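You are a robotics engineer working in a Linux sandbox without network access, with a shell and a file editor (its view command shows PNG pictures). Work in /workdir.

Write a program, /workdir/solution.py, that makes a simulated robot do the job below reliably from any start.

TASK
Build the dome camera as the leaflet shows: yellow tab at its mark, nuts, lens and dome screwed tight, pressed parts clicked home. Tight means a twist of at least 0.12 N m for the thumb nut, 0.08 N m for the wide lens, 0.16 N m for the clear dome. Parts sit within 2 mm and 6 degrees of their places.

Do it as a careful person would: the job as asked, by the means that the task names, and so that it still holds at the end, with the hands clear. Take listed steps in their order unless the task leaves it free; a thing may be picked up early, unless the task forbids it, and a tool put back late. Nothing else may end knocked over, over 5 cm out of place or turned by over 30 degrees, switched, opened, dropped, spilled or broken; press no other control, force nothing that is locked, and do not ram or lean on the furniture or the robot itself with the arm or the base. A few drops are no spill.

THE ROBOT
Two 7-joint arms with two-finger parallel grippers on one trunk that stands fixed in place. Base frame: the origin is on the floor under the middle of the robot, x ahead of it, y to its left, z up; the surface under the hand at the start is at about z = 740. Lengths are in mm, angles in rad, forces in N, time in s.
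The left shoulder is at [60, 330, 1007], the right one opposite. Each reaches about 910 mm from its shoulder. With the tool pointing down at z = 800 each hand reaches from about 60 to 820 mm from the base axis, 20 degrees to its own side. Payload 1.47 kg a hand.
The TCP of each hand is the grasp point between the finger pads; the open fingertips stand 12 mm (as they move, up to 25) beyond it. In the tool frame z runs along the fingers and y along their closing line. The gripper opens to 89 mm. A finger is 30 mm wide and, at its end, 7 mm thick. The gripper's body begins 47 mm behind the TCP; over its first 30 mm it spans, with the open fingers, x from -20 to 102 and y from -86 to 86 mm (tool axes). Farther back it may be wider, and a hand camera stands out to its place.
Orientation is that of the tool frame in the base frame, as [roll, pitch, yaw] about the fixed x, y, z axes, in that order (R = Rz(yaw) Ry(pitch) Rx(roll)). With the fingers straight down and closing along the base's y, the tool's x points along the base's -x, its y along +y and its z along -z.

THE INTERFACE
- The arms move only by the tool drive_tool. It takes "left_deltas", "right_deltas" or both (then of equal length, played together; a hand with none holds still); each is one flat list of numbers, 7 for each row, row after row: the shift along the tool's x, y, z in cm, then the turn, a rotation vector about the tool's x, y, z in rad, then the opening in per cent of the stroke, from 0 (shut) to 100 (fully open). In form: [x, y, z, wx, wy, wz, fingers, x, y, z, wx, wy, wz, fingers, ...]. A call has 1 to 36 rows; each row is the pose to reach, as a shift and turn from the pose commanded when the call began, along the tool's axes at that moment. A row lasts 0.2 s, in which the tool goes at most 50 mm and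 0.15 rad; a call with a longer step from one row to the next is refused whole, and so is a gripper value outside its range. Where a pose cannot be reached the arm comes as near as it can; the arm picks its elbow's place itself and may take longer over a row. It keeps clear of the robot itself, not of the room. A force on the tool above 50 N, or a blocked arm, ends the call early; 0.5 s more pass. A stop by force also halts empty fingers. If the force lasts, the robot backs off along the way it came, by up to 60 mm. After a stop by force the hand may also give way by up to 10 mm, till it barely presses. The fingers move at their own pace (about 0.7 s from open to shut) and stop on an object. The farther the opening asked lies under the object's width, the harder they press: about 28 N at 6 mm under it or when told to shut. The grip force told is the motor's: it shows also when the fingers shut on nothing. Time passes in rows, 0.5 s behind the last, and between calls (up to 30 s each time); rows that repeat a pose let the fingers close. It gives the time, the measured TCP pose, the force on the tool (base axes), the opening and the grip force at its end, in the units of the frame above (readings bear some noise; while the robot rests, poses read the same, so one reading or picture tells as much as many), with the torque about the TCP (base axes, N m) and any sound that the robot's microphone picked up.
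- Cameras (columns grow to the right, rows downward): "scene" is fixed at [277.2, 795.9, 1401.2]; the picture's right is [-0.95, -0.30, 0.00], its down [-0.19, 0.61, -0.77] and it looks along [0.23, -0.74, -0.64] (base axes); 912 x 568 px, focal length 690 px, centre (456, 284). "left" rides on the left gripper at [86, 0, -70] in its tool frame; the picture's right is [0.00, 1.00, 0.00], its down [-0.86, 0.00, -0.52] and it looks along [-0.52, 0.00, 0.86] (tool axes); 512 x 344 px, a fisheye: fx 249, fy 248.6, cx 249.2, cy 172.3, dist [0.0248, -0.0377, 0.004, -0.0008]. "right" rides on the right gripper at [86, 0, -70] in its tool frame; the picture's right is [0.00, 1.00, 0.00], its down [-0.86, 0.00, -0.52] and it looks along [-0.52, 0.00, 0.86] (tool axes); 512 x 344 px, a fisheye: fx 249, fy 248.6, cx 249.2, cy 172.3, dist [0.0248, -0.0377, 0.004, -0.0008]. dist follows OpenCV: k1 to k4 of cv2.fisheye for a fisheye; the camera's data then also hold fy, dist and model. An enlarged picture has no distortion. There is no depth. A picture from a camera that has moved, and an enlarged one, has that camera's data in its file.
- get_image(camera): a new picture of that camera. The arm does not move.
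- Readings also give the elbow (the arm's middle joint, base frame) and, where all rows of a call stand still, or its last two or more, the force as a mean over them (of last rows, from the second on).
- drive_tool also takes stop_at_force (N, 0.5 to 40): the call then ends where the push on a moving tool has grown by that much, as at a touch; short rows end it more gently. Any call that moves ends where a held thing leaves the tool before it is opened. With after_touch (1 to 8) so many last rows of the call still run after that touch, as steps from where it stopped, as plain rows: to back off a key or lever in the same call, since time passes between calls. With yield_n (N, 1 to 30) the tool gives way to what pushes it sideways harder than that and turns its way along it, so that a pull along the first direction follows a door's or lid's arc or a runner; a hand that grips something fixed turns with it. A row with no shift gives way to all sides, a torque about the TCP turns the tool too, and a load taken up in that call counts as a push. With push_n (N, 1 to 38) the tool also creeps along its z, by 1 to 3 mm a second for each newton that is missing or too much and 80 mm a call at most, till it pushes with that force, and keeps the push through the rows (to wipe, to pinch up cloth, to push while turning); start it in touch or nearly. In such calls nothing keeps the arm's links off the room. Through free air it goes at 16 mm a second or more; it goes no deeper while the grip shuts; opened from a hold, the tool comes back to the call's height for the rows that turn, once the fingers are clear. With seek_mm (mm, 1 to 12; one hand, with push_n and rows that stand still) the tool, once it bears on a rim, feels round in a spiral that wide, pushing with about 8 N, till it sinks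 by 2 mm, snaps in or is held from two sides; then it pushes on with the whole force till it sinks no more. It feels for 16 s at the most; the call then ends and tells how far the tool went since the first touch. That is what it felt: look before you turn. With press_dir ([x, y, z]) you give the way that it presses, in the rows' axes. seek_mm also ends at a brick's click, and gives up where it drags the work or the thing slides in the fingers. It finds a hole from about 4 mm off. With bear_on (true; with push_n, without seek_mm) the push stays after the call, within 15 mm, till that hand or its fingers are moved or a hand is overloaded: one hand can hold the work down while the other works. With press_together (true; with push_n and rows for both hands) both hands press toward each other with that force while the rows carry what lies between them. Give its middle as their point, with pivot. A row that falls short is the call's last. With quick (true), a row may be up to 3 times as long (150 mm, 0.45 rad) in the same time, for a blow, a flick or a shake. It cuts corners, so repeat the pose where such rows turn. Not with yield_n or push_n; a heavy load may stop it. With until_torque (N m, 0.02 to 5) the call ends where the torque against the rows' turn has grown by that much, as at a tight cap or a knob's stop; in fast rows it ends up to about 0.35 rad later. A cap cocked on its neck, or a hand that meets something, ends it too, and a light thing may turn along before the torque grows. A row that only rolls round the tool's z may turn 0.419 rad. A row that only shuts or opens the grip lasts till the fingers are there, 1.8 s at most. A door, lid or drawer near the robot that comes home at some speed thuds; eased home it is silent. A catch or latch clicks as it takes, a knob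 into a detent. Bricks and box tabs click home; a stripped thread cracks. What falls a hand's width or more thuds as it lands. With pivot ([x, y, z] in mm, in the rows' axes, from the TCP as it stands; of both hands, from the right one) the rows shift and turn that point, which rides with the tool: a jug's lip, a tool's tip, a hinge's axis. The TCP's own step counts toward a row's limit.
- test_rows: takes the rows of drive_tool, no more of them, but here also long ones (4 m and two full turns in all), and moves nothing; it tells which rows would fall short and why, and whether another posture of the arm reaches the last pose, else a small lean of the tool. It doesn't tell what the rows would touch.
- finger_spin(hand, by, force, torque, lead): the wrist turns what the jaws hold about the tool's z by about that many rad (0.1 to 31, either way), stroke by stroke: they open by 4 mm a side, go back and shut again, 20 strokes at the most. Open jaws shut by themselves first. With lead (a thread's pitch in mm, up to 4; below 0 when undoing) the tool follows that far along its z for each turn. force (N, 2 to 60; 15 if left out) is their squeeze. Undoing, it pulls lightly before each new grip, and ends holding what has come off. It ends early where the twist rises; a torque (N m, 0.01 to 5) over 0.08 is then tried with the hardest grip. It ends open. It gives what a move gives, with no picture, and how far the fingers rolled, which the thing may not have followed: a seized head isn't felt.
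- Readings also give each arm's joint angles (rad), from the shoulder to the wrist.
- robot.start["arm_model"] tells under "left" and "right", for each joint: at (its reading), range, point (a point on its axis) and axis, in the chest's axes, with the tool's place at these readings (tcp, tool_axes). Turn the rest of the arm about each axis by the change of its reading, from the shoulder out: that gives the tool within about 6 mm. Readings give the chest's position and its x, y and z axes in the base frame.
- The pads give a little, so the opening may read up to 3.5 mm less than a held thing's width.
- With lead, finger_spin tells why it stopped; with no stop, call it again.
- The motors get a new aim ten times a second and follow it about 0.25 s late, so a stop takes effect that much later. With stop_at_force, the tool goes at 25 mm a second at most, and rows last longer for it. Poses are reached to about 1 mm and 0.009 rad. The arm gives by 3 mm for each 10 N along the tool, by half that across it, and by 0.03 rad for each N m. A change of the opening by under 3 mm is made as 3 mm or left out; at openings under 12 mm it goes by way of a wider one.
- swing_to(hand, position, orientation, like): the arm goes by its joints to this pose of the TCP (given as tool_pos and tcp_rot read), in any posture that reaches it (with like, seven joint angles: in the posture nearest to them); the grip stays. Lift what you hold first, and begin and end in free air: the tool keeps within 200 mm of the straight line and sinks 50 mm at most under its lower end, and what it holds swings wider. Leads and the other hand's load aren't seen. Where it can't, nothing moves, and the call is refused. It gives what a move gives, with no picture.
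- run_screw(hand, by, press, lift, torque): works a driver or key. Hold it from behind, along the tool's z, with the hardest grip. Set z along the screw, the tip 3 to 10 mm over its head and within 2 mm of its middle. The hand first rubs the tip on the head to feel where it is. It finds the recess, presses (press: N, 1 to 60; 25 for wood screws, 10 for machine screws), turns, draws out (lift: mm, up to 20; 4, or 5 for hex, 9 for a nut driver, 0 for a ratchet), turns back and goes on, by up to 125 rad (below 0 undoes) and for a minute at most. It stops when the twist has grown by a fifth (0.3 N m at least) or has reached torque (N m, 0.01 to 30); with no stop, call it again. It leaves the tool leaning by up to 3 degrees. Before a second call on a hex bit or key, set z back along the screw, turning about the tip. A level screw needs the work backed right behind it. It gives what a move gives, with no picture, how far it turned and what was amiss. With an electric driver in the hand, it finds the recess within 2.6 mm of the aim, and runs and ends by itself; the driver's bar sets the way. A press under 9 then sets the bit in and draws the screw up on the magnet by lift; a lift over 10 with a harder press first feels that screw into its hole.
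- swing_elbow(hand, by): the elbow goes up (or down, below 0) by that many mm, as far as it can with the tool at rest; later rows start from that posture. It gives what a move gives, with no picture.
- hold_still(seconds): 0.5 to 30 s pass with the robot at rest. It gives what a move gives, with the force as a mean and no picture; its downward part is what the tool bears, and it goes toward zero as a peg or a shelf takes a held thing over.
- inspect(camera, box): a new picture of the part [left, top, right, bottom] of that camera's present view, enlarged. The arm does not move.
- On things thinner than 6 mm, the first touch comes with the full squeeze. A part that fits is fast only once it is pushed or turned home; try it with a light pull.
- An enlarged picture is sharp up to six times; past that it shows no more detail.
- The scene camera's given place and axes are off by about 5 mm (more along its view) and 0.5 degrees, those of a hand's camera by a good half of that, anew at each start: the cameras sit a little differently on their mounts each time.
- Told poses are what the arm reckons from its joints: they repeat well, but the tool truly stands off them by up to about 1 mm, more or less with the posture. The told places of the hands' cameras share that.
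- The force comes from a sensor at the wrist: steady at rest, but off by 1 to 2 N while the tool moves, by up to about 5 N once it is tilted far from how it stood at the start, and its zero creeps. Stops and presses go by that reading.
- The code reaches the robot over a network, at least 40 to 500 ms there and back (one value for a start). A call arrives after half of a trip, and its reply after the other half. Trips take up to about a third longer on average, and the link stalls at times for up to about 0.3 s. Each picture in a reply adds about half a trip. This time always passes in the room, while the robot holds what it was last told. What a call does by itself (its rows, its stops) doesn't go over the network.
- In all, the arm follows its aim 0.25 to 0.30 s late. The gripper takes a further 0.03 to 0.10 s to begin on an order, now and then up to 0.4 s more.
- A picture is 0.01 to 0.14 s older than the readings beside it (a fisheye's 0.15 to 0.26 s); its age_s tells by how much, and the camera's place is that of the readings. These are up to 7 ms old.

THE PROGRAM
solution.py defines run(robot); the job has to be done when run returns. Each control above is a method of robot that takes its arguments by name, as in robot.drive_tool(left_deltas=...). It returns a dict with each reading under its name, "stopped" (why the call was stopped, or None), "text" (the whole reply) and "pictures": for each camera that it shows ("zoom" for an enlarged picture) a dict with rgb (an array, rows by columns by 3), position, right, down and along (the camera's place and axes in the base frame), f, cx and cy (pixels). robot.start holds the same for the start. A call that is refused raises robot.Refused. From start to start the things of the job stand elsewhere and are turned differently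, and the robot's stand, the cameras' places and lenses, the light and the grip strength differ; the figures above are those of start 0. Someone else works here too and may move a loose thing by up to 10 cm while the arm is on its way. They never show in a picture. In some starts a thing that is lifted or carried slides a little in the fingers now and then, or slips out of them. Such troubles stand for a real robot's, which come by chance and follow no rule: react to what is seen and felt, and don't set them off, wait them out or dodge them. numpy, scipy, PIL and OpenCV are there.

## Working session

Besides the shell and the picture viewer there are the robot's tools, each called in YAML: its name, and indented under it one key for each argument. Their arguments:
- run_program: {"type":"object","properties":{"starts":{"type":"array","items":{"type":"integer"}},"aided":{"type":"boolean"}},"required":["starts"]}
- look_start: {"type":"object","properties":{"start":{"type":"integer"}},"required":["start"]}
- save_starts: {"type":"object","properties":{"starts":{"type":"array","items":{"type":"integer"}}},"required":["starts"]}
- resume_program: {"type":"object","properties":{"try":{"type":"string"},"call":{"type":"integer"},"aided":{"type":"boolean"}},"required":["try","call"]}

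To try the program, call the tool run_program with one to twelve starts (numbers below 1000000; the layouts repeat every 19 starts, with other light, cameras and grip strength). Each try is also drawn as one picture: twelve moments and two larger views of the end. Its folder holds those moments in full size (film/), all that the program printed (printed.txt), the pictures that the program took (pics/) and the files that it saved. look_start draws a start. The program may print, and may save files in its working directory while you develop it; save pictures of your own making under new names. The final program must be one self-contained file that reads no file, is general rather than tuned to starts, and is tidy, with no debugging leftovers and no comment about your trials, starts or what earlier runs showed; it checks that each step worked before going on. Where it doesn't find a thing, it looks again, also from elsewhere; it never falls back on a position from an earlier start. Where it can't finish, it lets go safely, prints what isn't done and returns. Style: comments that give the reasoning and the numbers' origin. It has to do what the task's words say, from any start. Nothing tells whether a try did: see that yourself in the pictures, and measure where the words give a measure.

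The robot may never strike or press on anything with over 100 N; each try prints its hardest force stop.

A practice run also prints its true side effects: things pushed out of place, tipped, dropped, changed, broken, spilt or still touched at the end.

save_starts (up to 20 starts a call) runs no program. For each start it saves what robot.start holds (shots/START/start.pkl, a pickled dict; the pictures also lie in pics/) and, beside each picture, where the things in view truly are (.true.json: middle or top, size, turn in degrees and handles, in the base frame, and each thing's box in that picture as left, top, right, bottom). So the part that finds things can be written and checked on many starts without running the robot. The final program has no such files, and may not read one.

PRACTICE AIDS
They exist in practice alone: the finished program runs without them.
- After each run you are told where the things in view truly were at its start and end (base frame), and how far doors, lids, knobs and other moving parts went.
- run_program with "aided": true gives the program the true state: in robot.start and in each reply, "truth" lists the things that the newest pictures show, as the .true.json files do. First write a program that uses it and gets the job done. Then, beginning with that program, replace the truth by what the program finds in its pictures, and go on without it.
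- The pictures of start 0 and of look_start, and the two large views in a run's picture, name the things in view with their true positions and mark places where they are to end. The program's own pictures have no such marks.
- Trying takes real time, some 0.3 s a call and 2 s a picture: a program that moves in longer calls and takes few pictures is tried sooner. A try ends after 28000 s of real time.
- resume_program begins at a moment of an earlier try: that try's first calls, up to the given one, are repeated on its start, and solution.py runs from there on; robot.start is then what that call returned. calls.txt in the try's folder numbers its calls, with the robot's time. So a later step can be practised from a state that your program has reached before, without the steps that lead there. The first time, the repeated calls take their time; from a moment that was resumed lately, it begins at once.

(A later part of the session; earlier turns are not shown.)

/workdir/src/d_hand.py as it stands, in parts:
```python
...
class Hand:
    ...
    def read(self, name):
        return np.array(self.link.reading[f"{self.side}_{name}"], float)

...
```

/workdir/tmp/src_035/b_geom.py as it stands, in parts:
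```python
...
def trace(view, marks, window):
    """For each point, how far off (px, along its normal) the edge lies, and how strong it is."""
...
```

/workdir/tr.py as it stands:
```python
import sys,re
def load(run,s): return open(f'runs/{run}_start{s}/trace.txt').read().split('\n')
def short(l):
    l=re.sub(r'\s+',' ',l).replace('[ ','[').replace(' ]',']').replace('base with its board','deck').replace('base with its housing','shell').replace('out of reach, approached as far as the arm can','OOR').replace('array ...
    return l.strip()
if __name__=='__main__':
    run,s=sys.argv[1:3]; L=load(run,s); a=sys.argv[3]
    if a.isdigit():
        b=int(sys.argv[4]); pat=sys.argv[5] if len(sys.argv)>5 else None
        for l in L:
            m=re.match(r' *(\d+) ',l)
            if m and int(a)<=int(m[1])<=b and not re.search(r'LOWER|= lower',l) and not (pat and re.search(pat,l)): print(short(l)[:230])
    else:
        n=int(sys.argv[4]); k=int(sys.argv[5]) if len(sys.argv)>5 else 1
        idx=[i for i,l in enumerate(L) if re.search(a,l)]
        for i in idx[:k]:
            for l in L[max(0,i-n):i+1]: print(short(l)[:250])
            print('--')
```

```bash
cd /workdir && grep -h "heard" runs/036_start*/trace.txt | sed 's/.*heard/heard/' | sort | uniq -c; python3 tr.py 036 42 151 232 
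```

```text
     26 heard: snap
151 330.1 FIT board view 151 [580.48 -71.14 755.59] yaw -89.9 lean 0.004 sup 0.77 n 440 moved [0. -0.75 0.18] 0.0 true-fit [-0.48 0.14 -0.59] yaw -0.1
151 330.1 = standing_proud 0.158
151 330.1 DO thumb nut@[0. 37.5 16.7] 0
151 330.1 PRESENT right thumb nut@[0. 37.5 16.7]
151 330.1 PICK Plan(0.3 right deck[580. -71. 740.] y-1.56 held[0. 0. 60.95] lean0.00 -> ([580., -70., 740.]), -2.46))
152 336.3 . L 16 [378.6 380.2 979.] y-2.32 l0.00 w0.67 s0.01 g40.6/0 [-0.3 -0.9 -0.4]
153 341.4 . R 19 [580.4 -71.3 827.2] y-1.56 l0.00 w-1.07 s0.05 g40.0/0 [0. -0.1 0.]
154 341.4 FIT deck view 154 [579.98 -69.22 740.71] yaw -89.9 lean 0.001 sup 0.85 n 316 moved [-0.51 1.86 0.29] -0.3 true-fit [0.02 -1.78 -0.71] yaw -0.1
154 341.4 CLOSE_ON right [579.98 -69.22 801.67] 32
155 343.5 . R 2 [580. -69.1 827.2] y-1.57 l0.01 w-1.04 s0.06 g40.0/0 [-0.2 0.1 0.]
156 346.0 . R 7 [580.2 -69.6 801.7] y-1.56 l0.00 w-1.06 s0.06 g40.0/0 [0.1 0. -0.2] stop_=4
157 347.5 . R 1 [580.3 -69.5 802.] y-1.56 l0.00 w-1.06 s0.06 g32.0/28 [0.1 -0.1 -0.1]
158 350.6 . R 11 [580.5 -69.5 802.2] y-2.46 l0.01 w-0.23 s-0.01 g32.0/28 [0.9 -0.7 0.3]
159 351.9 . R 1 [579.8 -70. 802.3] y-2.46 l0.01 w-0.23 s-0.01 g39.7/0 [-0.1 0. 0.]
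160 353.7 . R 4 [580. -69.5 826.8] y-2.46 l0.01 w-0.22 s-0.01 g39.7/0 [0.1 0.1 0.]
161 353.7 FIT deck view 161 [579.94 -69.57 740.38] yaw -140.7 lean 0.006 sup 0.73 n 304 moved [-1.09 -0.06 -0.54] 0.5 true-fit [0.06 -1.43 -0.38] yaw 0.7
161 353.7 PICK Plan(1.0 right thumb nut[488. -39. 740.] y2.88 held[-8. 0. 27.88] lean0.00 -> ([603.68, -98.6 , 762.38]), 2.71))
162 358.2 . R 11 [496.4 -41.7 827.1] y2.88 l0.00 w0.78 s-0.06 g22.7/0 [0.2 0.3 -0.3]
163 358.2 FIT thumb nut view 163 [489.59 -39.19 739.9] yaw 165.0 lean 0.000 sup 0.99 n 135 moved [1.12 0.25 0.23] -0.0 true-fit [0.41 -0.81 0.1] yaw 84.0
163 358.2 CLOSE_ON right [497.32 -41.26 767.78] 15
164 360.1 . R 2 [497.4 -41.3 826.9] y2.87 l0.00 w0.79 s-0.06 g22.7/0 [0.1 0.2 -0.3]
165 363.6 . R 13 [497.2 -42. 768.3] y2.88 l0.00 w0.75 s-0.09 g22.7/0 [0.1 0.2 -0.3] stop_=4
166 365.1 . R 3 [497.2 -41.5 767.4] y2.87 l0.00 w0.76 s-0.09 g22.7/0 [0. 0.1 -0.3]
167 366.9 . R 1 [497. -41.1 767.6] y2.88 l0.00 w0.75 s-0.10 g15.4/28 [-0.3 0. 0.]
168 370.1 . R 11 [578.5 -87.3 824.6] y2.70 l0.01 w0.77 s-0.10 g15.4/28 [0. 0.3 -0.3]
169 370.1 FIT thumb nut view 169 [571.78 -83.98 796.82] yaw 154.9 lean 0.005 sup 0.95 n 132 moved [0.02 -0.01 -0.05] 0.0 true-fit [0.22 -0.02 0.18] yaw 84.1
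170 370.1 FIT deck view 170 [580.12 -71.29 740.63] yaw -140.2 lean 0.000 sup 0.74 n 186 moved [0.18 -1.71 0.25] 0.5 true-fit [-0.12 0.29 -0.63] yaw 0.2
170 370.1 INSERT right thumb nut@[0. 37.5 16.7] [611. -103.26 790.38]
171 373.0 . R 3 [611. -102.7 824.4] y2.72 l0.00 w0.71 s-0.10 g15.4/28 [0.1 0.4 -0.2]
172 375.3 . R 7 [611.3 -103.2 795.3] y2.72 l0.00 w0.71 s-0.11 g15.4/28 [0. 0.2 0.] stop_=4
173 376.8 . R 3 [610.6 -103.7 794.7] y2.72 l0.00 w0.71 s-0.11 g15.4/27 [0.3 0.1 -0.1]
174 378.3 . R 3 [611.4 -103.1 794.8] y2.72 l0.00 w0.71 s-0.11 g15.4/28 [0.1 0.3 -0.2]
175 379.9 . R 3 [610.5 -103.3 794.9] y2.72 l0.00 w0.71 s-0.11 g15.4/28 [0.1 0.2 -0.3]
176 382.5 . R 8 [611.6 -103. 789.2] y2.72 l0.00 w0.70 s-0.11 g15.4/28 [0.2 -0.3 0.1] stop_=4 STOP row 8: force
176 382.5 = insert True
177 385.0 . R 6 [606.6 -107.4 789.2] y1.81 l0.00 w1.51 s-0.20 g15.4/28 [-0.1 0.2 0.5] until=0.06
178 386.4 . R 1 [606.6 -107.4 789.2] y1.81 l0.00 w1.51 s-0.20 g23.0/0 [0.1 0.3 -0.2]
179 388.4 . R 5 [606.3 -107. 826.9] y1.81 l0.00 w1.53 s-0.18 g23.0/0 [0. 0.2 -0.1]
179 388.4 STANDING_PROUD right thumb nut@[0. 37.5 16.7]
180 390.3 . R 5 [595.7 -67. 826.1] y1.82 l0.00 w1.61 s-0.17 g23.0/0 [0. 0.1 -0.3]
181 390.3 FIT deck view 181 [580.3 -71.53 740.49] yaw -140.2 lean 0.001 sup 0.76 n 238 moved [0.18 -0.25 -0.14] 0.0 true-fit [-0.3 0.53 -0.49] yaw 0.2
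182 390.3 FIT thumb nut view 182 [604.56 -100.21 761.43] yaw -140.2 lean 0.002 sup 0.90 n 135 moved [0.46 -0.09 4.1] 0.0 true-fit [0.44 0.21 0.57] yaw -31.8
182 390.3 = standing_proud 4.242
182 390.3 PRESENT right thumb nut@[0. 37.5 16.7]
183 394.1 . R 8 [609.7 -106.7 827.5] y2.27 l0.00 w1.12 s-0.14 g23.0/0 [0.1 0.2 -0.3]
183 394.1 CLOSE_ON right [610.03 -107.28 789.47] 15
184 395.5 . R 2 [610.4 -107.5 827.4] y2.27 l0.00 w1.12 s-0.14 g23.0/0 [-0.3 0.3 -0.3]
185 398.4 . R 9 [610. -107.8 788.8] y2.26 l0.01 w1.12 s-0.15 g23.0/0 [0. 0.1 -0.3] stop_=4
186 399.8 . R 1 [610.1 -107.6 789.3] y2.26 l0.01 w1.12 s-0.15 g14.7/28 [0.1 0. 0.1]
186 399.8 RUN_DOWN right thumb nut@[0. 37.5 16.7] 4.242
187 402.1 . R 6 [613.2 -97.9 790.] y-2.91 l0.00 w0.13 s-0.04 g20.8/0 [0. 0.2 0.]
188 406.7 . R 9 [600.4 -109.2 789.3] y1.17 l0.00 w2.09 s-0.26 g15.4/28 [0.4 1.5 -0.2] until=0.06
189 409.7 . R 9 [613.5 -98.8 789.2] y-2.93 l0.00 w0.13 s-0.05 g21.1/0 [0.1 0.4 -0.1]
190 412.6 . R 9 [599.9 -109.7 788.5] y1.16 l0.00 w2.11 s-0.26 g15.4/28 [1. -0.9 0.5] until=0.06
191 415.5 . R 9 [612.8 -97.7 789.5] y-2.92 l0.00 w0.13 s-0.05 g21.1/0 [0.3 0.3 -0.4]
192 419.3 . R 9 [602.9 -110.2 788.7] y1.43 l0.01 w1.84 s-0.25 g14.4/28 [0.4 0.2 -0.1] until=0.06 STOP row 8: torque
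193 419.3 FIT deck view 193 [580.3 -70.85 739.28] yaw -141.0 lean 0.000 sup 0.66 n 217 moved [0. 0.68 -1.21] -0.8 true-fit [-0.3 -0.15 0.72] yaw 0.0
194 423.0 . R 9 [613.2 -98.1 788.2] y-2.93 l0.00 w0.14 s-0.05 g20.5/0 [-0.2 0.2 -0.1]
195 426.4 . R 9 [599.4 -108.9 788.] y1.15 l0.01 w2.11 s-0.27 g15.4/28 [0.6 0.2 0.6] until=0.06
196 429.3 . R 9 [612.4 -98.1 788.6] y-2.93 l0.00 w0.14 s-0.04 g21.1/0 [0.1 0.4 -0.3]
197 433.2 . R 9 [600.4 -108.6 788.1] y1.16 l0.01 w2.10 s-0.27 g15.4/28 [-1.7 -0.7 0.5] until=0.06
198 436.1 . R 9 [613.1 -97.9 788.] y-2.93 l0.00 w0.15 s-0.04 g21.1/0 [0.1 0.2 -0.1]
199 440.6 . R 9 [600.1 -108.4 787.8] y1.15 l0.00 w2.11 s-0.27 g14.4/28 [0.2 -1.6 0.1] until=0.06
200 443.6 . R 9 [612.4 -97.2 787.5] y-2.93 l0.00 w0.13 s-0.05 g20.5/0 [0.2 0.4 -0.1]
201 447.0 . R 9 [599.9 -107.8 787.4] y1.15 l0.01 w2.10 s-0.28 g14.7/28 [-0.6 1.2 0.7] until=0.06
202 449.9 . R 9 [613.6 -98.6 788.2] y-2.93 l0.00 w0.13 s-0.05 g20.8/0 [-0.1 0. -0.2]
203 452.9 . R 9 [598.9 -109.5 787.8] y1.15 l0.00 w2.10 s-0.28 g15.4/27 [-0.1 -1.4 0.8] until=0.06
204 455.8 . R 9 [613.4 -97. 788.2] y-2.93 l0.01 w0.14 s-0.05 g21.1/0 [0. 0.1 -0.1]
205 458.3 . R 9 [609.6 -108.3 788.] y2.21 l0.01 w1.14 s-0.18 g15.4/28 [0.7 -0.4 0.9] until=0.06 STOP row 7: torque
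206 458.3 FIT deck view 206 [580.43 -70.35 739.54] yaw -141.9 lean 0.001 sup 0.96 n 136 moved [0.12 0.51 0.26] -0.9 true-fit [-0.43 0.35 0.46] yaw -0.1
207 461.3 . R 6 [611.9 -97.8 788.9] y-2.95 l0.00 w0.16 s-0.05 g21.1/0 [0.2 0.1 -0.2]
208 464.6 . R 9 [599.9 -108. 788.3] y1.13 l0.01 w2.11 s-0.29 g14.4/28 [-1. 0. 2.4] until=0.06
209 467.6 . R 9 [613.8 -97.9 787.9] y-2.95 l0.00 w0.15 s-0.05 g20.5/0 [-0.1 0.3 -0.2]
210 470.5 . R 9 [598.5 -109.5 787.5] y1.13 l0.00 w2.12 s-0.27 g14.7/28 [0.4 0.3 0.7] until=0.06
211 473.5 . R 9 [612.1 -98.1 788.7] y-2.94 l0.00 w0.14 s-0.06 g20.8/0 [0.1 0. -0.2]
212 477.4 . R 9 [600. -107.7 788.1] y1.14 l0.00 w2.12 s-0.27 g15.4/28 [-1.3 -0.8 0.3] until=0.06
213 480.3 . R 9 [612.3 -97.6 789.1] y-2.95 l0.01 w0.15 s-0.05 g21.1/0 [-0.1 0. -0.3]
214 484.0 . R 9 [599.8 -108.3 788.4] y1.13 l0.01 w2.10 s-0.29 g15.4/28 [0.9 1.8 0.5] until=0.06
215 484.0 FIT deck view 215 [579.6 -71.09 739.42] yaw -140.9 lean 0.000 sup 0.71 n 249 moved [-0.82 -0.74 -0.12] 1.0 true-fit [0.4 0.09 0.58] yaw -1.1
216 487.8 . R 9 [612.3 -98.3 787.7] y-2.93 l0.00 w0.14 s-0.05 g21.1/0 [0.3 0.3 -0.2]
217 491.5 . R 9 [599.3 -108.9 787.] y1.15 l0.00 w2.10 s-0.28 g14.4/28 [0.8 0.7 0.2] until=0.06
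218 491.5 FIT deck view 218 [579.28 -71.48 739.2] yaw -141.1 lean 0.000 sup 0.68 n 245 moved [-0.32 -0.39 -0.22] -0.1 true-fit [-0.28 -0.52 0.8] yaw -0.9
219 495.1 . R 9 [611.5 -98.6 789.] y-2.93 l0.00 w0.13 s-0.06 g20.5/0 [0.3 0.3 -0.3]
220 498.5 . R 9 [599.2 -109.2 788.1] y1.15 l0.00 w2.10 s-0.28 g14.7/28 [0. 0.5 0.4] until=0.06
221 498.5 FIT deck view 221 [579.24 -71.56 739.09] yaw -141.0 lean 0.000 sup 0.64 n 248 moved [-0.04 -0.08 -0.11] 0.1 true-fit [-0.24 -0.44 0.91] yaw -1.0
222 502.2 . R 9 [612.3 -98.8 788.5] y-2.94 l0.01 w0.14 s-0.05 g20.8/0 [0. 0.2 -0.2]
223 505.5 . R 9 [598.2 -109.7 788.1] y1.15 l0.01 w2.10 s-0.29 g15.4/28 [1.8 0.1 0.] until=0.06
224 505.5 FIT deck view 224 [578.75 -71.34 739.41] yaw -139.5 lean 0.000 sup 0.53 n 247 moved [-0.49 0.22 0.32] 1.5 true-fit [0.25 0.34 0.59] yaw -2.5
225 509.3 . R 9 [612. -97.7 787.5] y-2.90 l0.01 w0.11 s-0.05 g21.1/0 [0. 0.2 -0.2]
226 512.0 . R 9 [607. -108.9 787.2] y2.13 l0.01 w1.21 s-0.19 g15.4/28 [0.2 0.1 0.6] until=0.06 STOP row 6: torque
227 512.0 FIT deck view 227 [578.74 -70.43 739.38] yaw -142.4 lean 0.000 sup 0.84 n 135 moved [-0.01 0.91 -0.03] -2.9 true-fit [-0.74 -0.57 0.62] yaw 0.4
227 512.0 TIGHTEN right thumb nut@[0. 37.5 16.7]
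228 514.9 . R 5 [610. -105.3 788.2] y2.58 l0.00 w0.82 s-0.13 g21.1/0 [0.1 0.1 -0.3]
228 514.9 twist -0.009
229 516.4 . R 1 [610. -105.3 788.2] y2.58 l0.00 w0.82 s-0.13 g14.7/28 [0.2 0.1 -0.3]
229 516.4 HOLD_DOWN left -0.914 thumb nut@[0. 37.5 16.7]
230 523.2 . L 27 [378.9 380.3 979.3] y1.06 l0.52 w-1.94 s0.30 g0.0/19 [-0.6 -0.9 -0.1]
231 525.5 . L 7 [378.4 379.7 977.9] y0.66 l0.52 w-2.32 s0.31 g0.0/18 [-0.5 -0.8 0.2]
232 529.2 . L 14 [527.7 -5.5 854.3] y0.65 l0.51 w-1.71 s0.16 g0.0/19 [-0.3 -0.6 0.1]
```

```bash
cd /workdir && cat > tv.py <<'E'
import sys,json,math
run,s,a,b=sys.argv[1],sys.argv[2],int(sys.argv[3]),int(sys.argv[4]); names=sys.argv[5:]
for l in open(f'runs/{run}_start{s}/views.jsonl'):
    v=json.loads(l)
    if a<=v['n']<=b:
        base=[t for t in v['truth'] if t['name']=='camera base']
        o=[]
        for t in v['truth']:
            if any(n in t['name'] for n in names) and 'centre' in t and (not base or math.dist(t['centre'][:2],base[0]['centre'][:2])<70):
                o.append('%s %s z%s y%d%s'%(t['name'].split()[-1],[round(x) for x in t['centre'][:2]],t['foot_top_z'],t['yaw'],' tilt%s'%t['tilt'] if t.get('tilt') else ''))
        print(v['n'],' | '.join(o))
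E
python3 tv.py 036 42 180 312 base nut board; python3 - <<'E'
import json
for l in open('/workdir/runs/036_start42/views.jsonl'):
    v=json.loads(l)
    if v['n']==227: print([t for t in v['truth'] if 'nut' in t['name']][0])
E
python3 tr.py 036 42 233 312 twist | cut -c1-110 | awk 'NR<12 || NR>55'
```

```text
181 base [580, -71] z[740.0, 765.0] y-140 | board [580, -71] z[755.0, 785.0] y-140 | nut [605, -100] z[762.0, 774.0] y-172
182 base [580, -71] z[740.0, 765.0] y-140 | board [580, -71] z[755.0, 785.0] y-140 | nut [605, -100] z[762.0, 774.0] y-172
193 base [580, -71] z[740.0, 765.0] y-141 | board [580, -71] z[755.0, 785.0] y-141 | nut [604, -100] z[761.0, 773.0] y-168
206 base [580, -70] z[740.0, 765.0] y-142 | board [580, -70] z[755.0, 785.0] y-142 | nut [603, -100] z[759.0, 771.0] y-144
215 base [580, -71] z[740.0, 765.0] y-142 | board [580, -71] z[755.0, 785.0] y-142 | nut [603, -101] z[758.0, 770.0] y70
218 base [579, -72] z[740.0, 765.0] y-142 | board [579, -72] z[755.0, 785.0] y-142 | nut [603, -102] z[758.0, 770.0] y-48
221 base [579, -72] z[740.0, 765.0] y-142 | board [579, -72] z[755.0, 785.0] y-142 | nut [603, -101] z[758.0, 770.0] y-176
224 base [579, -71] z[740.0, 765.0] y-142 | board [579, -72] z[755.0, 785.0] y-142 | nut [602, -102] z[757.0, 769.0] y56
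227 base [578, -71] z[740.0, 765.0] y-142 | board [578, -71] z[755.0, 785.0] y-142 | nut [602, -101] z[757.0, 769.0] y-15
{'name': 'thumb nut', 'centre': [602.0, -101.0, 763.0], 'size': [15.0, 15.0, 12.0], 'yaw': -15.0, 'tilt': 0, 'foot_top_z': [757.0, 769.0]}
233 531.1 . L 5 [550.7 -34.2 798.1] y0.66 l0.52 w-1.24 s0.60 g0.0/19 [-0.4 -0.8 0.1]
234 532.7 . L 3 [553.7 -37.4 791.2] y0.66 l0.52 w-1.21 s0.64 g0.0/19 [-0.2 -0.8 0.1] stop_=6
235 535.6 . L 10 [554. -37.9 785.6] y0.66 l0.52 w-1.03 s0.82 g0.0/18 [-0.3 -0.9 0.8] stop_=4 STOP row 10: forc
236 537.8 . L 6 [554.8 -39.7 784.9] y0.66 l0.53 w-1.02 s0.83 g0.0/18 [-2.1 2.4 11.2] push_=12 bear_=True
237 539.7 . R 5 [607.6 -108.4 788.1] y2.23 l0.00 w1.13 s-0.17 g14.4/28 [0.7 -0.6 0.]
238 541.6 . R 5 [604.8 -110.3 788.2] y1.88 l0.00 w1.45 s-0.20 g14.4/28 [1.8 -1.7 -0.2]
239 543.9 . R 5 [608.3 -104.6 788.7] y2.57 l0.00 w0.83 s-0.13 g20.5/0 [-0.1 0.1 -0.2]
240 545.2 . R 1 [608.5 -104.9 788.6] y2.57 l0.00 w0.83 s-0.13 g14.4/28 [-1.4 -1.9 0.3]
241 547.1 . R 5 [606.9 -106.6 788.3] y2.23 l0.00 w1.14 s-0.16 g14.4/28 [-0.5 -1.1 0.]
242 549.1 . R 5 [604.6 -108.1 788.4] y1.88 l0.00 w1.45 s-0.20 g14.4/28 [1. -0.6 0.]
243 551.4 . R 5 [608.9 -104.6 788.3] y2.58 l0.00 w0.83 s-0.12 g21.8/0 [0. 0.2 0.]
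288 636.2 . R 1 [608.3 -105.6 788.7] y2.57 l0.00 w0.82 s-0.14 g15.4/28 [-0.9 -1.4 0.]
289 638.1 . R 5 [607.4 -107. 788.8] y2.34 l0.00 w1.03 s-0.15 g14.4/28 [0. -2.5 -0.4]
290 640.0 . R 5 [606. -107.5 788.8] y2.12 l0.00 w1.24 s-0.17 g14.4/28 [0.3 -0.6 0.]
291 641.9 . R 5 [604. -108.4 788.6] y1.88 l0.00 w1.45 s-0.19 g14.4/28 [0.9 0.5 -0.1]
292 644.1 . R 5 [609. -104.4 788.5] y2.58 l0.00 w0.83 s-0.12 g21.8/0 [0.3 0.2 -0.5]
293 645.5 . R 1 [608.4 -105.7 788.3] y2.58 l0.00 w0.83 s-0.12 g14.7/28 [-1.4 -1.9 0.]
294 647.4 . R 5 [607.3 -107.1 788.] y2.34 l0.00 w1.04 s-0.15 g14.7/28 [0.3 -2.2 -0.1]
295 649.4 . R 5 [606.5 -108. 788.] y2.14 l0.00 w1.22 s-0.16 g14.7/28 [1.3 -2.2 0.]
296 651.3 . R 5 [604.9 -107.9 787.9] y1.98 l0.01 w1.36 s-0.19 g15.4/28 [-0.7 -0.4 -0.3]
297 653.2 . R 5 [604.2 -108. 787.9] y1.87 l0.01 w1.46 s-0.20 g15.4/28 [-0.1 -0.1 -0.1]
298 655.4 . R 5 [609.2 -104.7 789.] y2.58 l0.01 w0.82 s-0.13 g21.1/0 [0.2 0.5 -0.1]
299 656.9 . R 1 [608.4 -105.8 789.] y2.58 l0.00 w0.82 s-0.13 g15.4/28 [-1.5 -1.6 0.1]
300 658.9 . R 5 [608. -106.8 788.8] y2.42 l0.00 w0.96 s-0.14 g15.4/28 [0.5 -2.2 -0.1]
301 660.8 . R 5 [606.9 -107.1 788.8] y2.26 l0.01 w1.11 s-0.16 g14.4/28 [0.9 -1. -0.1]
302 662.8 . R 5 [605.7 -108. 788.6] y2.10 l0.00 w1.25 s-0.18 g14.4/28 [0.8 0.1 0.]
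303 664.1 . R 1 [605.5 -108. 788.8] y2.10 l0.00 w1.25 s-0.18 g23.7/0 [0.4 0.4 -0.1]
304 666.7 . L 8 [530.3 -7.9 846.3] y0.66 l0.52 w-1.12 s0.74 g0.0/20 [-0.1 -0.8 0.5]
304 666.7 = tighten 0.087
305 667.9 . R 1 [605.6 -107.8 788.8] y2.10 l0.00 w1.25 s-0.18 g23.7/0 [0.4 0.5 -0.1]
306 669.8 . R 5 [605.2 -107.2 826.9] y2.10 l0.00 w1.27 s-0.16 g23.7/0 [0. 0.3 -0.2]
306 669.8 TROUBLE do the thumb nut does not get tight
306 669.8 WITHDRAW
307 671.0 . L 1 [530.3 -8. 846.3] y0.66 l0.52 w-1.12 s0.74 g0.0/19 [0. -0.8 0.6]
308 672.9 . L 5 [516.1 10.1 885.1] y0.66 l0.52 w-1.23 s0.64 g0.0/19 [0. -0.7 0.3]
309 674.4 . R 1 [605.2 -107.3 826.8] y2.10 l0.00 w1.27 s-0.16 g31.7/0 [-0.1 0.3 -0.1]
310 676.3 . R 5 [605.4 -107.6 871.9] y2.10 l0.00 w1.29 s-0.14 g31.7/0 [0.2 0.2 -0.2]
311 680.7 . L 17 [380.4 380.2 980.5] y1.91 l0.00 w-0.78 s0.61 g0.0/19 [0. -0.8 0.4]
312 684.2 . R 13 [379.2 -379.7 980.4] y2.07 l0.00 w1.21 s0.30 g31.7/0 [0.3 0.2 -0.3]
312 684.2 DO thumb nut@[-29.55 -23.1 16.7] 0
312 684.2 PRESENT left thumb nut@[-29.55 -23.1 16.7]
312 684.2 PICK Plan(0.2 left deck[579. -70. 739.] y-2.48 held[0. 0. 60.95] lean0.00 -> ([580., -70., 740.]), -
```

```bash
cd /workdir && python3 tv.py 036 40 350 460 base nut board sleeve | cut -c1-330; python3 tr.py 036 40 332 372 | grep -v "^[0-9]* [0-9.]* \. " | cut -c1-200;  python3 tr.py 036 40 452 456 | grep -v "^[0-9]* [0-9.]* \. " | cut -c1-200
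```

```text
352 base [510, 31] z[740.0, 765.0] y-174 | sleeve [514, -7] z[744.0, 755.0] y79 | sleeve [478, 52] z[744.0, 755.0] y42 | sleeve [538, 58] z[744.0, 755.0] y-146 | board [510, 31] z[755.0, 785.0] y-173 | nut [514, -7] z[757.0, 769.0] y141 | nut [525, 25] z[797.0, 809.0] y-110
353 base [510, 31] z[740.0, 765.0] y-174 | sleeve [514, -7] z[744.0, 755.0] y79 | sleeve [478, 52] z[744.0, 755.0] y42 | sleeve [538, 58] z[744.0, 755.0] y-146 | board [510, 31] z[755.0, 785.0] y-173 | nut [514, -7] z[757.0, 769.0] y141 | nut [525, 25] z[797.0, 809.0] y-110
362 base [510, 31] z[740.0, 765.0] y-174 | sleeve [514, -7] z[744.0, 755.0] y79 | sleeve [478, 51] z[744.0, 755.0] y42 | sleeve [537, 58] z[744.0, 755.0] y-146 | board [510, 31] z[755.0, 785.0] y-173 | nut [514, -7] z[757.0, 769.0] y141 | nut [537, 57] z[762.0, 774.0] y-162
363 base [510, 31] z[740.0, 765.0] y-174 | sleeve [514, -7] z[744.0, 755.0] y79 | sleeve [478, 51] z[744.0, 755.0] y42 | sleeve [537, 58] z[744.0, 755.0] y-146 | board [510, 31] z[755.0, 785.0] y-173 | nut [514, -7] z[757.0, 769.0] y141 | nut [537, 57] z[762.0, 774.0] y-162
397 base [507, 32] z[740.0, 765.0] y-177 | sleeve [510, -6] z[744.0, 755.0] y76 | sleeve [477, 54] z[744.0, 755.0] y39 | sleeve [537, 57] z[744.0, 755.0] y-149 | board [508, 32] z[755.0, 785.0] y-177 | nut [509, -6] z[757.0, 769.0] y138 | nut [536, 57] z[758.0, 770.0] y-126
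400 base [507, 31] z[740.0, 765.0] y-177 | sleeve [509, -7] z[744.0, 755.0] y76 | sleeve [476, 54] z[744.0, 755.0] y39 | sleeve [536, 57] z[744.0, 755.0] y-149 | board [507, 31] z[755.0, 785.0] y-177 | nut [509, -7] z[757.0, 769.0] y138 | nut [535, 56] z[757.0, 769.0] y109
403 base [506, 32] z[740.0, 765.0] y-176 | sleeve [509, -6] z[744.0, 755.0] y77 | sleeve [475, 53] z[744.0, 755.0] y40 | sleeve [535, 57] z[744.0, 755.0] y-148 | board [506, 31] z[755.0, 785.0] y-176 | nut [508, -6] z[757.0, 769.0] y139 | nut [534, 57] z[757.0, 769.0] y-16
406 base [511, 28] z[740.0, 765.0] y-169 | sleeve [519, -10] z[744.0, 755.0] y84 | sleeve [477, 45] z[744.0, 755.0] y48 | sleeve [536, 57] z[744.0, 755.0] y-141 | board [511, 27] z[755.0, 785.0] y-168 | nut [518, -10] z[757.0, 769.0] y147 | nut [535, 56] z[757.0, 769.0] y-109
455 base [513, 30] z[740.0, 765.0] y-168 | sleeve [521, -7] z[744.0, 755.0] y85 | sleeve [479, 47] z[744.0, 755.0] y48 | sleeve [538, 59] z[744.0, 755.0] y-140 | board [514, 30] z[755.0, 785.0] y-167 | nut [521, -7] z[757.0, 769.0] y149 | nut [537, 59] z[757.0, 769.0] y-3
456 base [513, 30] z[740.0, 765.0] y-168 | sleeve [521, -7] z[744.0, 755.0] y85 | sleeve [479, 47] z[744.0, 755.0] y48 | sleeve [538, 59] z[744.0, 755.0] y-140 | board [514, 30] z[755.0, 785.0] y-167 | nut [521, -7] z[757.0, 769.0] y149 | nut [537, 59] z[757.0, 769.0] y-3
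332 678.6 FIT thumb nut view 332 [552.54 48.18 756.72] yaw -60.2 lean 0.001 sup 0.88 n 135 moved [1.9 0.52 0.23] 0.8 true-fit [-0.54 -0.18 0.28] yaw -45.8
332 678.6 = standing_proud 0.686
332 678.6 DO thumb nut@[-29.55 -23.1 16.7] 0
332 678.6 PRESENT left thumb nut@[-29.55 -23.1 16.7]
332 678.6 PICK Plan(0.6 left deck[520. 30. 739.] y-1.05 held[0. 0. 60.95] lean0.00 -> ([510., 30., 740.]), -3.03))
335 686.4 FIT deck view 335 [519.4 29.54 739.92] yaw -60.5 lean 0.000 sup 0.79 n 301 moved [-0.28 -0.5 0.59] -0.4 true-fit [-0.4 0.46 0.08] yaw -0.5
335 686.4 CLOSE_ON left [519.4 29.54 800.88] 32
342 700.1 FIT deck view 342 [509.38 31.2 739.94] yaw -173.5 lean 0.008 sup 0.82 n 313 moved [-0.29 0.42 -0.08] 0.4 true-fit [0.62 -0.2 0.06] yaw -0.5
342 700.1 PICK Plan(12.8 left thumb nut[416. 294. 748.] y-1.57 held[-8. 0. 27.88] lean0.00 -> ([536.11, 57.51, 761.94]), -1.91))
346 712.5 FIT thumb nut view 346 [416.86 294.55 747.93] yaw -90.0 lean 0.000 sup 0.99 n 135 moved [1.17 0.13 -0.02] -0.0 true-fit [0.14 -0.55 0.07] yaw 0.0
346 712.5 CLOSE_ON left [416.86 302.55 775.81] 15
352 725.1 FIT thumb nut view 352 [524.61 24.57 796.63] yaw -109.6 lean 0.008 sup 0.95 n 130 moved [0.05 0.01 -0.26] 0.0 true-fit [0.39 0.43 0.37] yaw -0.4
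353 725.1 FIT deck view 353 [510.28 31. 739.35] yaw -173.5 lean 0.000 sup 0.80 n 233 moved [0.9 -0.2 -0.6] -0.0 true-fit [-0.28 -0. 0.65] yaw -0.5
353 725.1 INSERT left thumb nut@[-29.55 -23.1 16.7] [539.55 64.49 788.91]
357 734.0 = insert True
360 739.2 STANDING_PROUD left thumb nut@[-29.55 -23.1 16.7]
362 741.1 FIT deck view 362 [510.07 30.86 739.57] yaw -173.2 lean 0.000 sup 0.67 n 261 moved [-0.21 -0.14 0.22] 0.3 true-fit [-0.07 0.14 0.43] yaw -0.8
363 741.1 FIT thumb nut view 363 [536.62 57.06 761.] yaw -173.2 lean 0.005 sup 0.94 n 135 moved [-0.39 -0.24 4.96] 0.3 true-fit [0.38 -0.06 1.] yaw 11.2
363 741.1 = standing_proud 4.735
363 741.1 PRESENT left thumb nut@[-29.55 -23.1 16.7]
365 746.6 CLOSE_ON left [543.09 63.62 788.55] 15
368 751.8 RUN_DOWN left thumb nut@[-29.55 -23.1 16.7] 4.735
455 949.2 FIT deck view 455 [514.25 30.42 739.88] yaw -167.2 lean 0.000 sup 0.65 n 283 moved [3.77 2.9 0.8] 0.6 true-fit [-1.25 -0.42 0.12] yaw -0.8
456 949.2 FIT thumb nut view 456 [537.63 59.3 758.76] yaw -167.2 lean 0.002 sup 0.78 n 135 moved [3.18 2.94 2.98] 0.6 true-fit [-0.63 -0.3 -1.76] yaw 164.2
456 949.2 = standing_proud 2.178
456 949.2 TROUBLE do the thumb nut stands 2.2 mm too high
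456 949.2 WITHDRAW
```

```bash
cd /workdir && cat > pr.py <<'E'
import sys,re,glob
run=sys.argv[1]
rows=[]
for d in sorted(glob.glob(f'runs/{run}_start*')):
    L=open(d+'/trace.txt').read().split('\n'); part=None; cur=None
    for l in L:
        m=re.search(r' DO (.*?)@',l)
        if m: part=m[1]; cur=[part[-9:],d[-2:],l.split()[0]]; rows.append(cur); st=''
        if cur is None: continue
        if ' INSERT ' in l: cur.append('I'); st='I'
        if 'PRESS_HOME' in l: cur.append('P'); st='P'
        if 'STANDING_PROUD' in l or 'TROUBLE' in l or '= insert' in l: st=''
        m=re.search(r'\. [LR] \d+ \[(.*?)\].*\[(.*?)\]',l)
        if m and st:
            z=float(m[1].split()[2]); f=float(m[2].split()[2])
            if st=='P' and (f>2 or 'STOP' in l): cur.append('%.1f:%.0f'%(z%100,f))
            if st=='I' and 'STOP' in l: cur.append('%.1f'%(z%100))
        if 'heard' in l: cur.append('SNAP')
        m=re.search(r'= standing_proud (.*)',l)
        if m: cur.append('h%.1f'%float(m[1]))
        if 'TROUBLE' in l: cur.append('T')
for r in sorted(rows,key=lambda r:r[0]):
    if re.search(sys.argv[2],r[0]) and len(r)>4: print(' '.join(r))
E
python3 pr.py 036 "card|caps|phone|module|ring|seal|hous|liner"
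```

```text
adio card 39 576 I 94.5 94.5 90.9 h0.6 P 96.7:0 96.6:3 96.4:7 95.4:9 SNAP h-0.7
adio card 40 807 T T T T T T T T T T T T
adio card 41 542 I 94.3 94.3 94.3 94.3 94.5 94.5 94.3 94.3 94.2 94.5 94.3 94.6 94.3 94.3 I 94.1 94.2 90.7 h-1.1 P 96.5:1 96.3:5 96.2:8 96.1:12 95.1:14 SNAP h-0.4
adio card 42 650 I 94.4 94.1 90.9 h-0.6 P 96.8:1 96.3:4 95.7:7 SNAP h-0.6
adio card 43 621 I 94.3 89.8 SNAP h-0.0 h-0.2
adio card 45 587 I 94.4 94.4 94.4 94.6 94.3 94.3 94.4 94.4 94.3 94.3 94.6 94.4 94.1 94.1 I 94.2 94.2 94.3 94.5 94.3 94.5 94.6 94.1 94.3 94.3 94.4 94.4 94.2 94.3 I 94.3 94.3 94.1 94.1 94.5 94.6 94.0 94.0 94.2 94.2 94.3 94.3 94.3 94.3 T
adio card 45 775 I 94.4 94.5 94.2 94.3 94.4 94.4 94.2 94.2 94.5 94.6 94.5 94.5 94.4 94.4 I 94.5 94.3 94.3 94.4 94.3 94.2 94.3 94.2 94.4 94.4 94.1 94.1 94.0 94.1 I 94.3 94.3 94.0 94.0 94.2 94.2 94.2 94.2 93.9 94.1 94.2 94.1 94.1 94.4 T
adio card 45 960 I 91.1 h2.8 P 96.6:0 96.4:4 95.5:7 SNAP h0.9
adio card 46 691 I 94.1 94.2 94.9 93.9 94.7 94.5 91.3 h3.2 P 96.9:0 96.7:4 96.5:8 95.3:10 SNAP h1.5
ared ring 41 752 I 21.0 h-1.1 P 19.0:1 18.9:4 18.7:8 18.5:13 18.6:17 17.7:20 SNAP T T T T T T T T
ared ring 42 827 I 21.2 h2.0 P 19.8:1 19.6:4 19.5:8 19.3:12 19.1:16 18.5:19 SNAP h1.2
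ared ring 43 817 I 21.3 h1.9 P 19.4:-0 19.2:5 19.0:10 18.9:16 19.0:22 18.9:27 18.0:31 SNAP 19.6:-0 h0.7
ared ring 45 1165 I 21.0 h-1.1 P 19.6:0 19.4:4 19.3:8 19.3:12 19.2:16 19.3:20 18.0:23 SNAP 19.6:-0 h0.4
ared ring 46 879 I 21.2 h1.4 P 19.6:0 19.5:4 19.3:7 19.2:11 19.1:15 19.6:19 19.4:23 19.2:26 19.0:29 18.0:32 SNAP 19.5:-1 h0.9
g capsule 41 648 I 92.6 h0.4 P 95.2:1 95.0:5 95.0:9 94.9:14 94.8:17 94.7:21 94.7:25 94.4:29 94.4:31 94.3:38 94.3:40 94.3:46 94.3:47 h1.0
g capsule 42 715 I 89.4 h0.1 P 95.3:1 95.2:5 95.1:8 95.1:12 95.0:16 94.9:19 94.9:23 94.8:27 94.8:31 94.7:34 94.7:40 94.7:43 94.7:44 95.6:4 h0.8
g capsule 43 668 I 89.2 h0.3 P 95.2:-1 95.1:4 95.0:8 94.9:13 94.8:16 94.7:22 94.7:26 94.7:30 94.7:35 94.7:38 94.7:43 94.6:46 h0.8
g capsule 45 1000 I 89.3 h0.7 P 95.5:0 95.4:5 95.3:10 95.2:14 95.1:18 95.0:23 95.0:27 94.7:31 94.7:35 94.6:39 94.6:44 94.6:46 94.6:48 h2.4 T
g capsule 45 1080 h1.5 P 95.1:1 95.0:5 94.9:10 94.8:14 94.7:18 94.7:23 94.6:27 94.6:31 94.6:36 94.6:39 94.5:42 94.5:48 h0.8
g capsule 46 765 I 89.8 h0.7 P 95.2:-0 95.1:4 95.0:8 94.9:12 94.9:17 94.8:21 94.7:25 94.7:29 94.7:32 94.6:36 94.6:40 94.6:46 h1.6
housing 42 969 I 2.5 h0.3 P 99.0:0 98.9:4 98.7:8 98.9:10 98.6:17 98.6:25 99.6:26 97.4:21 93.5:25 SNAP 99.1:0 h0.1
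housing 43 1023 I 1.8 h0.3 P 98.7:0 98.5:6 98.2:12 99.2:13 96.0:22 97.6:20 SNAP 99.5:-0 h0.0
housing 46 1080 I h0.1 P 98.6:-0 98.4:3 98.2:7 97.9:10 98.1:16 97.9:18 96.6:21 SNAP 98.0:-1 h-0.1
ht module 39 1009 I 18.7 h0.8 P 27.2:-0 27.1:3 27.0:7 26.9:11 26.9:14 26.8:18 26.7:21 26.3:25 25.5:28 SNAP h0.3
ht module 41 716 I 19.7 h1.5 P 26.8:1 26.8:4 26.7:8 26.6:12 26.6:15 26.5:19 26.4:23 26.4:26 25.9:30 25.4:34 SNAP h-0.2
ht module 42 789 I 19.0 h3.4 P 27.0:1 26.9:4 26.9:8 26.8:11 26.7:15 26.7:19 26.6:22 26.5:25 25.8:28 SNAP h1.9
ht module 43 785 I 18.6 h3.1 P 26.7:0 26.6:5 26.4:10 26.3:16 26.2:21 25.5:25 SNAP h1.1
ht module 45 1136 I 18.8 h0.8 P 26.8:1 26.7:5 26.6:9 26.5:13 26.4:18 25.5:22 SNAP h0.5
ht module 46 845 I 18.8 h1.4 P 26.9:0 26.9:4 26.8:8 26.7:12 26.6:15 26.5:20 26.3:23 25.8:26 SNAP h0.5
icrophone 39 973 I 91.1 h1.4 P 96.8:-0 96.7:4 96.5:8 96.4:12 96.3:15 96.4:19 95.3:22 SNAP h0.3
icrophone 41 687 I 89.9 h1.7 P 96.6:1 96.4:5 96.3:9 96.1:13 95.1:16 SNAP h0.3
icrophone 42 754 I 91.5 h1.2 P 96.6:0 96.4:5 96.2:9 95.6:12 SNAP h0.8
icrophone 43 705 I 90.4 h1.8 P 96.8:-1 96.6:3 96.5:8 96.3:12 95.2:15 SNAP h0.5
icrophone 45 1105 I 90.5 h1.4 P 96.9:1 96.8:5 96.6:9 96.5:14 96.4:18 95.8:22 95.2:25 SNAP h-0.2
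icrophone 46 814 I 90.7 h2.2 P 96.8:0 96.7:4 96.6:8 96.4:12 96.3:16 96.3:19 96.2:23 95.1:26 SNAP h0.6
ight seal 42 927 I 38.2 35.3 h0.7 P 28.2:7 28.1:11 28.0:15 27.9:18 27.7:23 27.6:26 27.5:30 27.4:35 27.3:38 27.2:42 26.8:45 26.7:46 26.7:46 26.7:47 29.7:0 h1.3
ight seal 43 985 I 34.7 h0.3 P 27.7:2 27.5:9 27.3:15 27.2:20 27.4:26 27.2:32 27.0:38 26.6:44 26.4:48 30.3:-0 h0.5
ight seal 45 1392 I 38.2 38.1 37.9 37.5 38.9 38.4 38.3 38.2 37.7 37.5 35.2 T
ight seal 45 1495 h0.2 P 27.9:5 27.8:9 27.8:12 27.6:17 27.5:21 27.3:25 27.4:29 27.1:33 26.9:38 26.9:41 26.8:44 26.8:47 31.2:-0 h0.4
ight seal 46 1030 I 39.2 36.7 38.4 h0.1 P 27.5:5 27.4:9 27.2:12 27.1:16 27.0:19 26.9:22 26.9:26 26.5:29 26.4:32 26.3:36 26.2:40 26.2:43 27.8:7 33.6:-1 h0.1
ome liner 42 1005 I h1.0 P 29.5:2 29.5:5 29.4:8 29.4:12 29.7:19 29.1:19 29.0:21 29.6:3 h0.6
ome liner 43 1058 I 8.8 h0.2 P 29.5:0 29.3:6 29.3:11 29.0:18 29.5:22 29.2:3 h4.0 T
ome liner 43 1147 h-0.5 P 29.4:-0 29.2:6 29.1:12 28.2:16 29.2:3 h0.4
ome liner 46 1115 I 11.5 11.1 h-0.1 P 28.9:0 28.9:3 28.8:7 28.8:11 28.6:15 29.3:19 29.1:24 27.9:28 28.4:28 28.3:33 28.3:36 28.0:39 27.9:43 27.7:45 29.6:4 31.4:-0 h-0.2
```

```bash
cd /workdir && for x in "45 587 1000" "41 542 648" "46 691 765" "39 576 635" "42 650 715" "43 621 668"; do set -- $x; echo == $1; python3 tr.py 036 $1 $2 $3 | grep -E "FIT|INSERT|PICK" | sed 's/view [0-9]* //; s/ lean [0-9.]*//; s/ n [0-9]*//' | cut -c1-170 | grep -B3 INSERT | grep -v "^--" | head -16; done
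```

```text
== 45
612 1109.0 FIT radio card [377.93 79.78 740.04] yaw 142.0 sup 0.76 moved [1.47 0.8 0.07] -0.2 true-fit [-0.93 -0.78 -0.04] yaw 180.0
617 1118.2 FIT radio card [523.95 26.01 796.42] yaw 61.3 sup 0.97 moved [0.68 -0.37 -0.02] 0.0 true-fit [-0.95 0.99 0.58] yaw 179.7
618 1118.2 FIT deck [523.25 26.8 738.91] yaw 62.2 sup 0.67 moved [-1.26 0.4 -1.23] 1.1 true-fit [-0.25 0.2 1.09] yaw -0.2
618 1118.2 INSERT right radio card@[0. -35.3 16.7] [564.48 5.08 789.03]
658 1170.1 FIT radio card [522.59 27.75 795.47] yaw 62.6 sup 1.00 moved [-0.01 0.01 0.04] -0.0 true-fit [-1.59 0.25 0.53] yaw -179.6
659 1170.1 FIT deck [523.34 27. 739.01] yaw 60.0 sup 0.62 moved [0.09 0.2 0.1] -2.3 true-fit [-0.34 -0. 0.99] yaw 2.0
659 1170.1 INSERT right radio card@[0. -35.3 16.7] [563.69 3.66 789.09]
695 1217.4 FIT radio card [521.53 27.43 796.58] yaw 60.0 sup 0.93 moved [-0.04 0.02 0.07] 0.0 true-fit [-0.53 0.57 0.42] yaw -180.0
696 1217.4 FIT deck [523.33 27.01 739.08] yaw 60.1 sup 0.67 moved [-0.01 0.01 0.07] 0.2 true-fit [0.67 -0.01 0.92] yaw 1.9
696 1217.4 INSERT right radio card@[0. -35.3 16.7] [563.8 3.77 789.09]
779 1365.2 FIT radio card [377.11 77.4 739.88] yaw -37.7 sup 0.99 moved [-2.28 2.24 -0.17] 0.7 true-fit [-0.11 0.6 0.12] yaw -0.3
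784 1374.9 FIT radio card [524.84 27.93 797.38] yaw 62.2 sup 1.00 moved [0.65 -0.34 -0.] 0.0 true-fit [-1.84 1.07 -0.38] yaw -0.2
785 1374.9 FIT deck [524.1 26.42 739.58] yaw 60.4 sup 0.69 moved [-1.45 -1.21 -0.38] -2.1 true-fit [-0.1 0.58 0.42] yaw 1.6
785 1374.9 INSERT left radio card@[0. -35.3 16.7] [564.47 3.48 789.46]
828 1431.4 FIT radio card [522.43 27.25 796.49] yaw 60.3 sup 1.00 moved [-0.02 0.01 0.12] -0.0 true-fit [-1.43 0.75 -0.49] yaw -0.3
829 1431.4 FIT deck [524.08 26.43 739.47] yaw 60.5 sup 0.71 moved [-0.02 0.01 -0.12] 0.1 true-fit [-0.08 0.57 0.53] yaw 1.5
== 41
567 1015.2 FIT radio card [500.53 106.11 747.9] yaw 62.9 sup 0.95 moved [0.62 0.02 -0.33] -0.2 true-fit [-1.53 0.89 0.1] yaw -179.9
572 1023.7 FIT radio card [546.64 -46.22 795.82] yaw 66.8 sup 0.97 moved [0.32 -0.14 0.03] -0.0 true-fit [-1.64 1.22 0.18] yaw -178.8
573 1023.7 FIT deck [546.99 -47.46 739.21] yaw 69.4 sup 0.68 moved [-0.29 -0.35 -0.06] 2.4 true-fit [0.01 1.46 0.79] yaw -1.4
573 1023.7 INSERT left radio card@[0. -35.3 16.7] [591.73 -64.24 789.19]
618 1084.5 FIT radio card [545.86 -46.25 795.91] yaw 69.7 sup 1.00 moved [-0. -0. 0.08] -0.0 true-fit [-0.86 1.25 0.09] yaw -179.7
619 1084.5 FIT deck [547.12 -47.47 739.22] yaw 67.2 sup 0.63 moved [0.13 -0. 0.01] -2.2 true-fit [-0.12 1.47 0.78] yaw 0.8
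619 1084.5 INSERT left radio card@[0. -35.3 16.7] [591.17 -65.97 789.13]
== 46
721 1364.0 FIT radio card [510.03 -84.9 747.87] yaw 119.1 sup 0.84 moved [-0.15 0.02 -0.19] 0.3 true-fit [0.97 -0.1 0.13] yaw 179.9
727 1374.1 FIT radio card [647.41 58.1 797.66] yaw 100.6 sup 1.00 moved [-0.07 -0.01 0.15] 0.0 true-fit [0.59 -0.1 0.34] yaw -179.6
728 1374.1 FIT deck [577.29 44.25 740.74] yaw 100.8 sup 0.69 moved [0.8 -1.15 -0.09] 0.1 true-fit [-0.29 0.75 -0.74] yaw 0.2
728 1374.1 INSERT left radio card@[0. -35.3 16.7] [623.83 53.09 790.98]
== 39
602 1260.2 FIT radio card [510.73 156.25 747.9] yaw 68.0 sup 0.85 moved [1.06 0.33 -0.26] 0.3 true-fit [-0.73 -0.25 0.1] yaw -180.0
607 1270.2 FIT radio card [567.79 -17.74 797.13] yaw 75.9 sup 0.80 moved [0.38 -0.1 0.06] -0.0 true-fit [-1.79 -0.26 -0.13] yaw -179.9
608 1270.2 FIT deck [567.98 -17.94 739.43] yaw 76.2 sup 0.72 moved [-0.28 0.77 -1.42] 0.2 true-fit [-0.98 -0.06 0.57] yaw 0.8
608 1270.2 INSERT left radio card@[0. -35.3 16.7] [613.74 -29.14 789.49]
== 42
683 1526.8 FIT radio card [429.17 8.66 739.97] yaw 132.2 sup 0.67 moved [0.35 0.7 -0.16] -0.1 true-fit [-1.17 -1.66 0.03] yaw 179.8
688 1537.7 FIT radio card [581.89 -61.74 797.15] yaw 68.8 sup 1.00 moved [0.18 -0.08 0.1] 0.0 true-fit [-0.89 -0.26 -0.15] yaw -179.8
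689 1537.7 FIT deck [583.84 -62.92 739.64] yaw 69.1 sup 0.75 moved [1.33 -0.24 -1.54] 0.7 true-fit [-0.84 -0.08 0.36] yaw -0.1
689 1537.7 INSERT right radio card@[0. -35.3 16.7] [628.14 -79.85 789.61]
== 43
647 1365.7 FIT radio card [461.12 135.22 747.91] yaw 64.6 sup 0.86 moved [1.32 -0.75 -0.21] 0.5 true-fit [-1.12 -0.22 0.09] yaw 179.4
652 1375.7 FIT radio card [440.78 -79.3 796.98] yaw 76.7 sup 0.95 moved [0.11 -0.02 0.12] -0.0 true-fit [-1.78 0.3 0.02] yaw -179.7
653 1375.7 FIT deck [441.3 -79.56 739.82] yaw 77.7 sup 0.77 moved [-0.42 -0.51 0.33] 0.9 true-fit [-1.3 -0.44 0.18] yaw 0.3
653 1375.7 INSERT left radio card@[0. -35.3 16.7] [487.44 -89.66 789.87]
```

```bash
cd /workdir && cat lib.py | head -60; ls runs/036_start45/pics | head -5
```

```text
import glob, pickle, json
for _f in sorted(glob.glob('/workdir/src/[a-y]*.py')): exec(compile(open(_f).read(),_f,'exec'))
import tools as T
from tools import show, grid
from PIL import Image
def asview(p): return View(p,Pose(p['position'],T.axes(p)))
def draw(view,items,s=1.0,gamma=0.65):
    im=cv2.resize((255*(view.rgb/255.)**gamma).astype(np.uint8),None,fx=s,fy=s,interpolation=cv2.INTER_CUBIC)
    cols=[(255,255,0),(0,255,255),(255,0,255),(0,255,0),(255,128,0),(255,255,255)]
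    for it in items:
        m=outline(view,*it)
        for u,g in zip((m.pixels+0.5)*s-0.5,m.groups):
            cv2.circle(im,(int(u[0]*16),int(u[1]*16)),12,cols[g%6],-1,cv2.LINE_AA,4)
    return im
def resid(view,shape,pose,w=0.8):
    m=outline(view,shape,pose); sc=view.px_per_mm(pose.at)
    o,s=trace(view,m,w*sc)
    return ' '.join('%5.2f/%.2f'%(np.median(o[k])/sc,1.48*np.median(abs(o[k]-np.median(o[k])))/sc) if (k:=(m.groups==g)&(s>1.5)).sum()>3 else '     -    ' for g in range(len(shape.edges)))
def loadviews(run):
    out=[]
    for d in pickle.load(open(glob.glob('/workdir/runs/%s*/views.pkl'%run)[0],'rb')):
        tool=Pose(*d['tool'])
        v=View(dict(rgb=d['rgb'],f=d['f'],cx=d['c'][0],cy=d['c'][1]),Pose(*d['cam']),finger_boxes(tool,d['gap'],1.0)); v.tool=tool; v.gap=d['gap']; v.clock=d['clock']; v.tag=d.get('tag'); v.side=d['side']; out.append(v)
    return out
def aspic(v):
    A=v.camera.axes; return dict(rgb=v.rgb,f=v.f,cx=v.centre[0],cy=v.centre[1],position=v.camera.at,right=A[:,0],down=A[:,1],along=A[:,2])
np.set_printoptions(precision=2, suppress=True, linewidth=170)
def survey_data():
    out={}
    for d in sorted(glob.glob('/workdir/runs/033_*')):
        out[int(d.split('start')[1])]=(loadviews(d.split('/')[-1]),pickle.load(open(d+'/truth.pkl','rb')))
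    return out
000_left.json
000_left.png
000_right.json
000_right.png
000_scene.json
```

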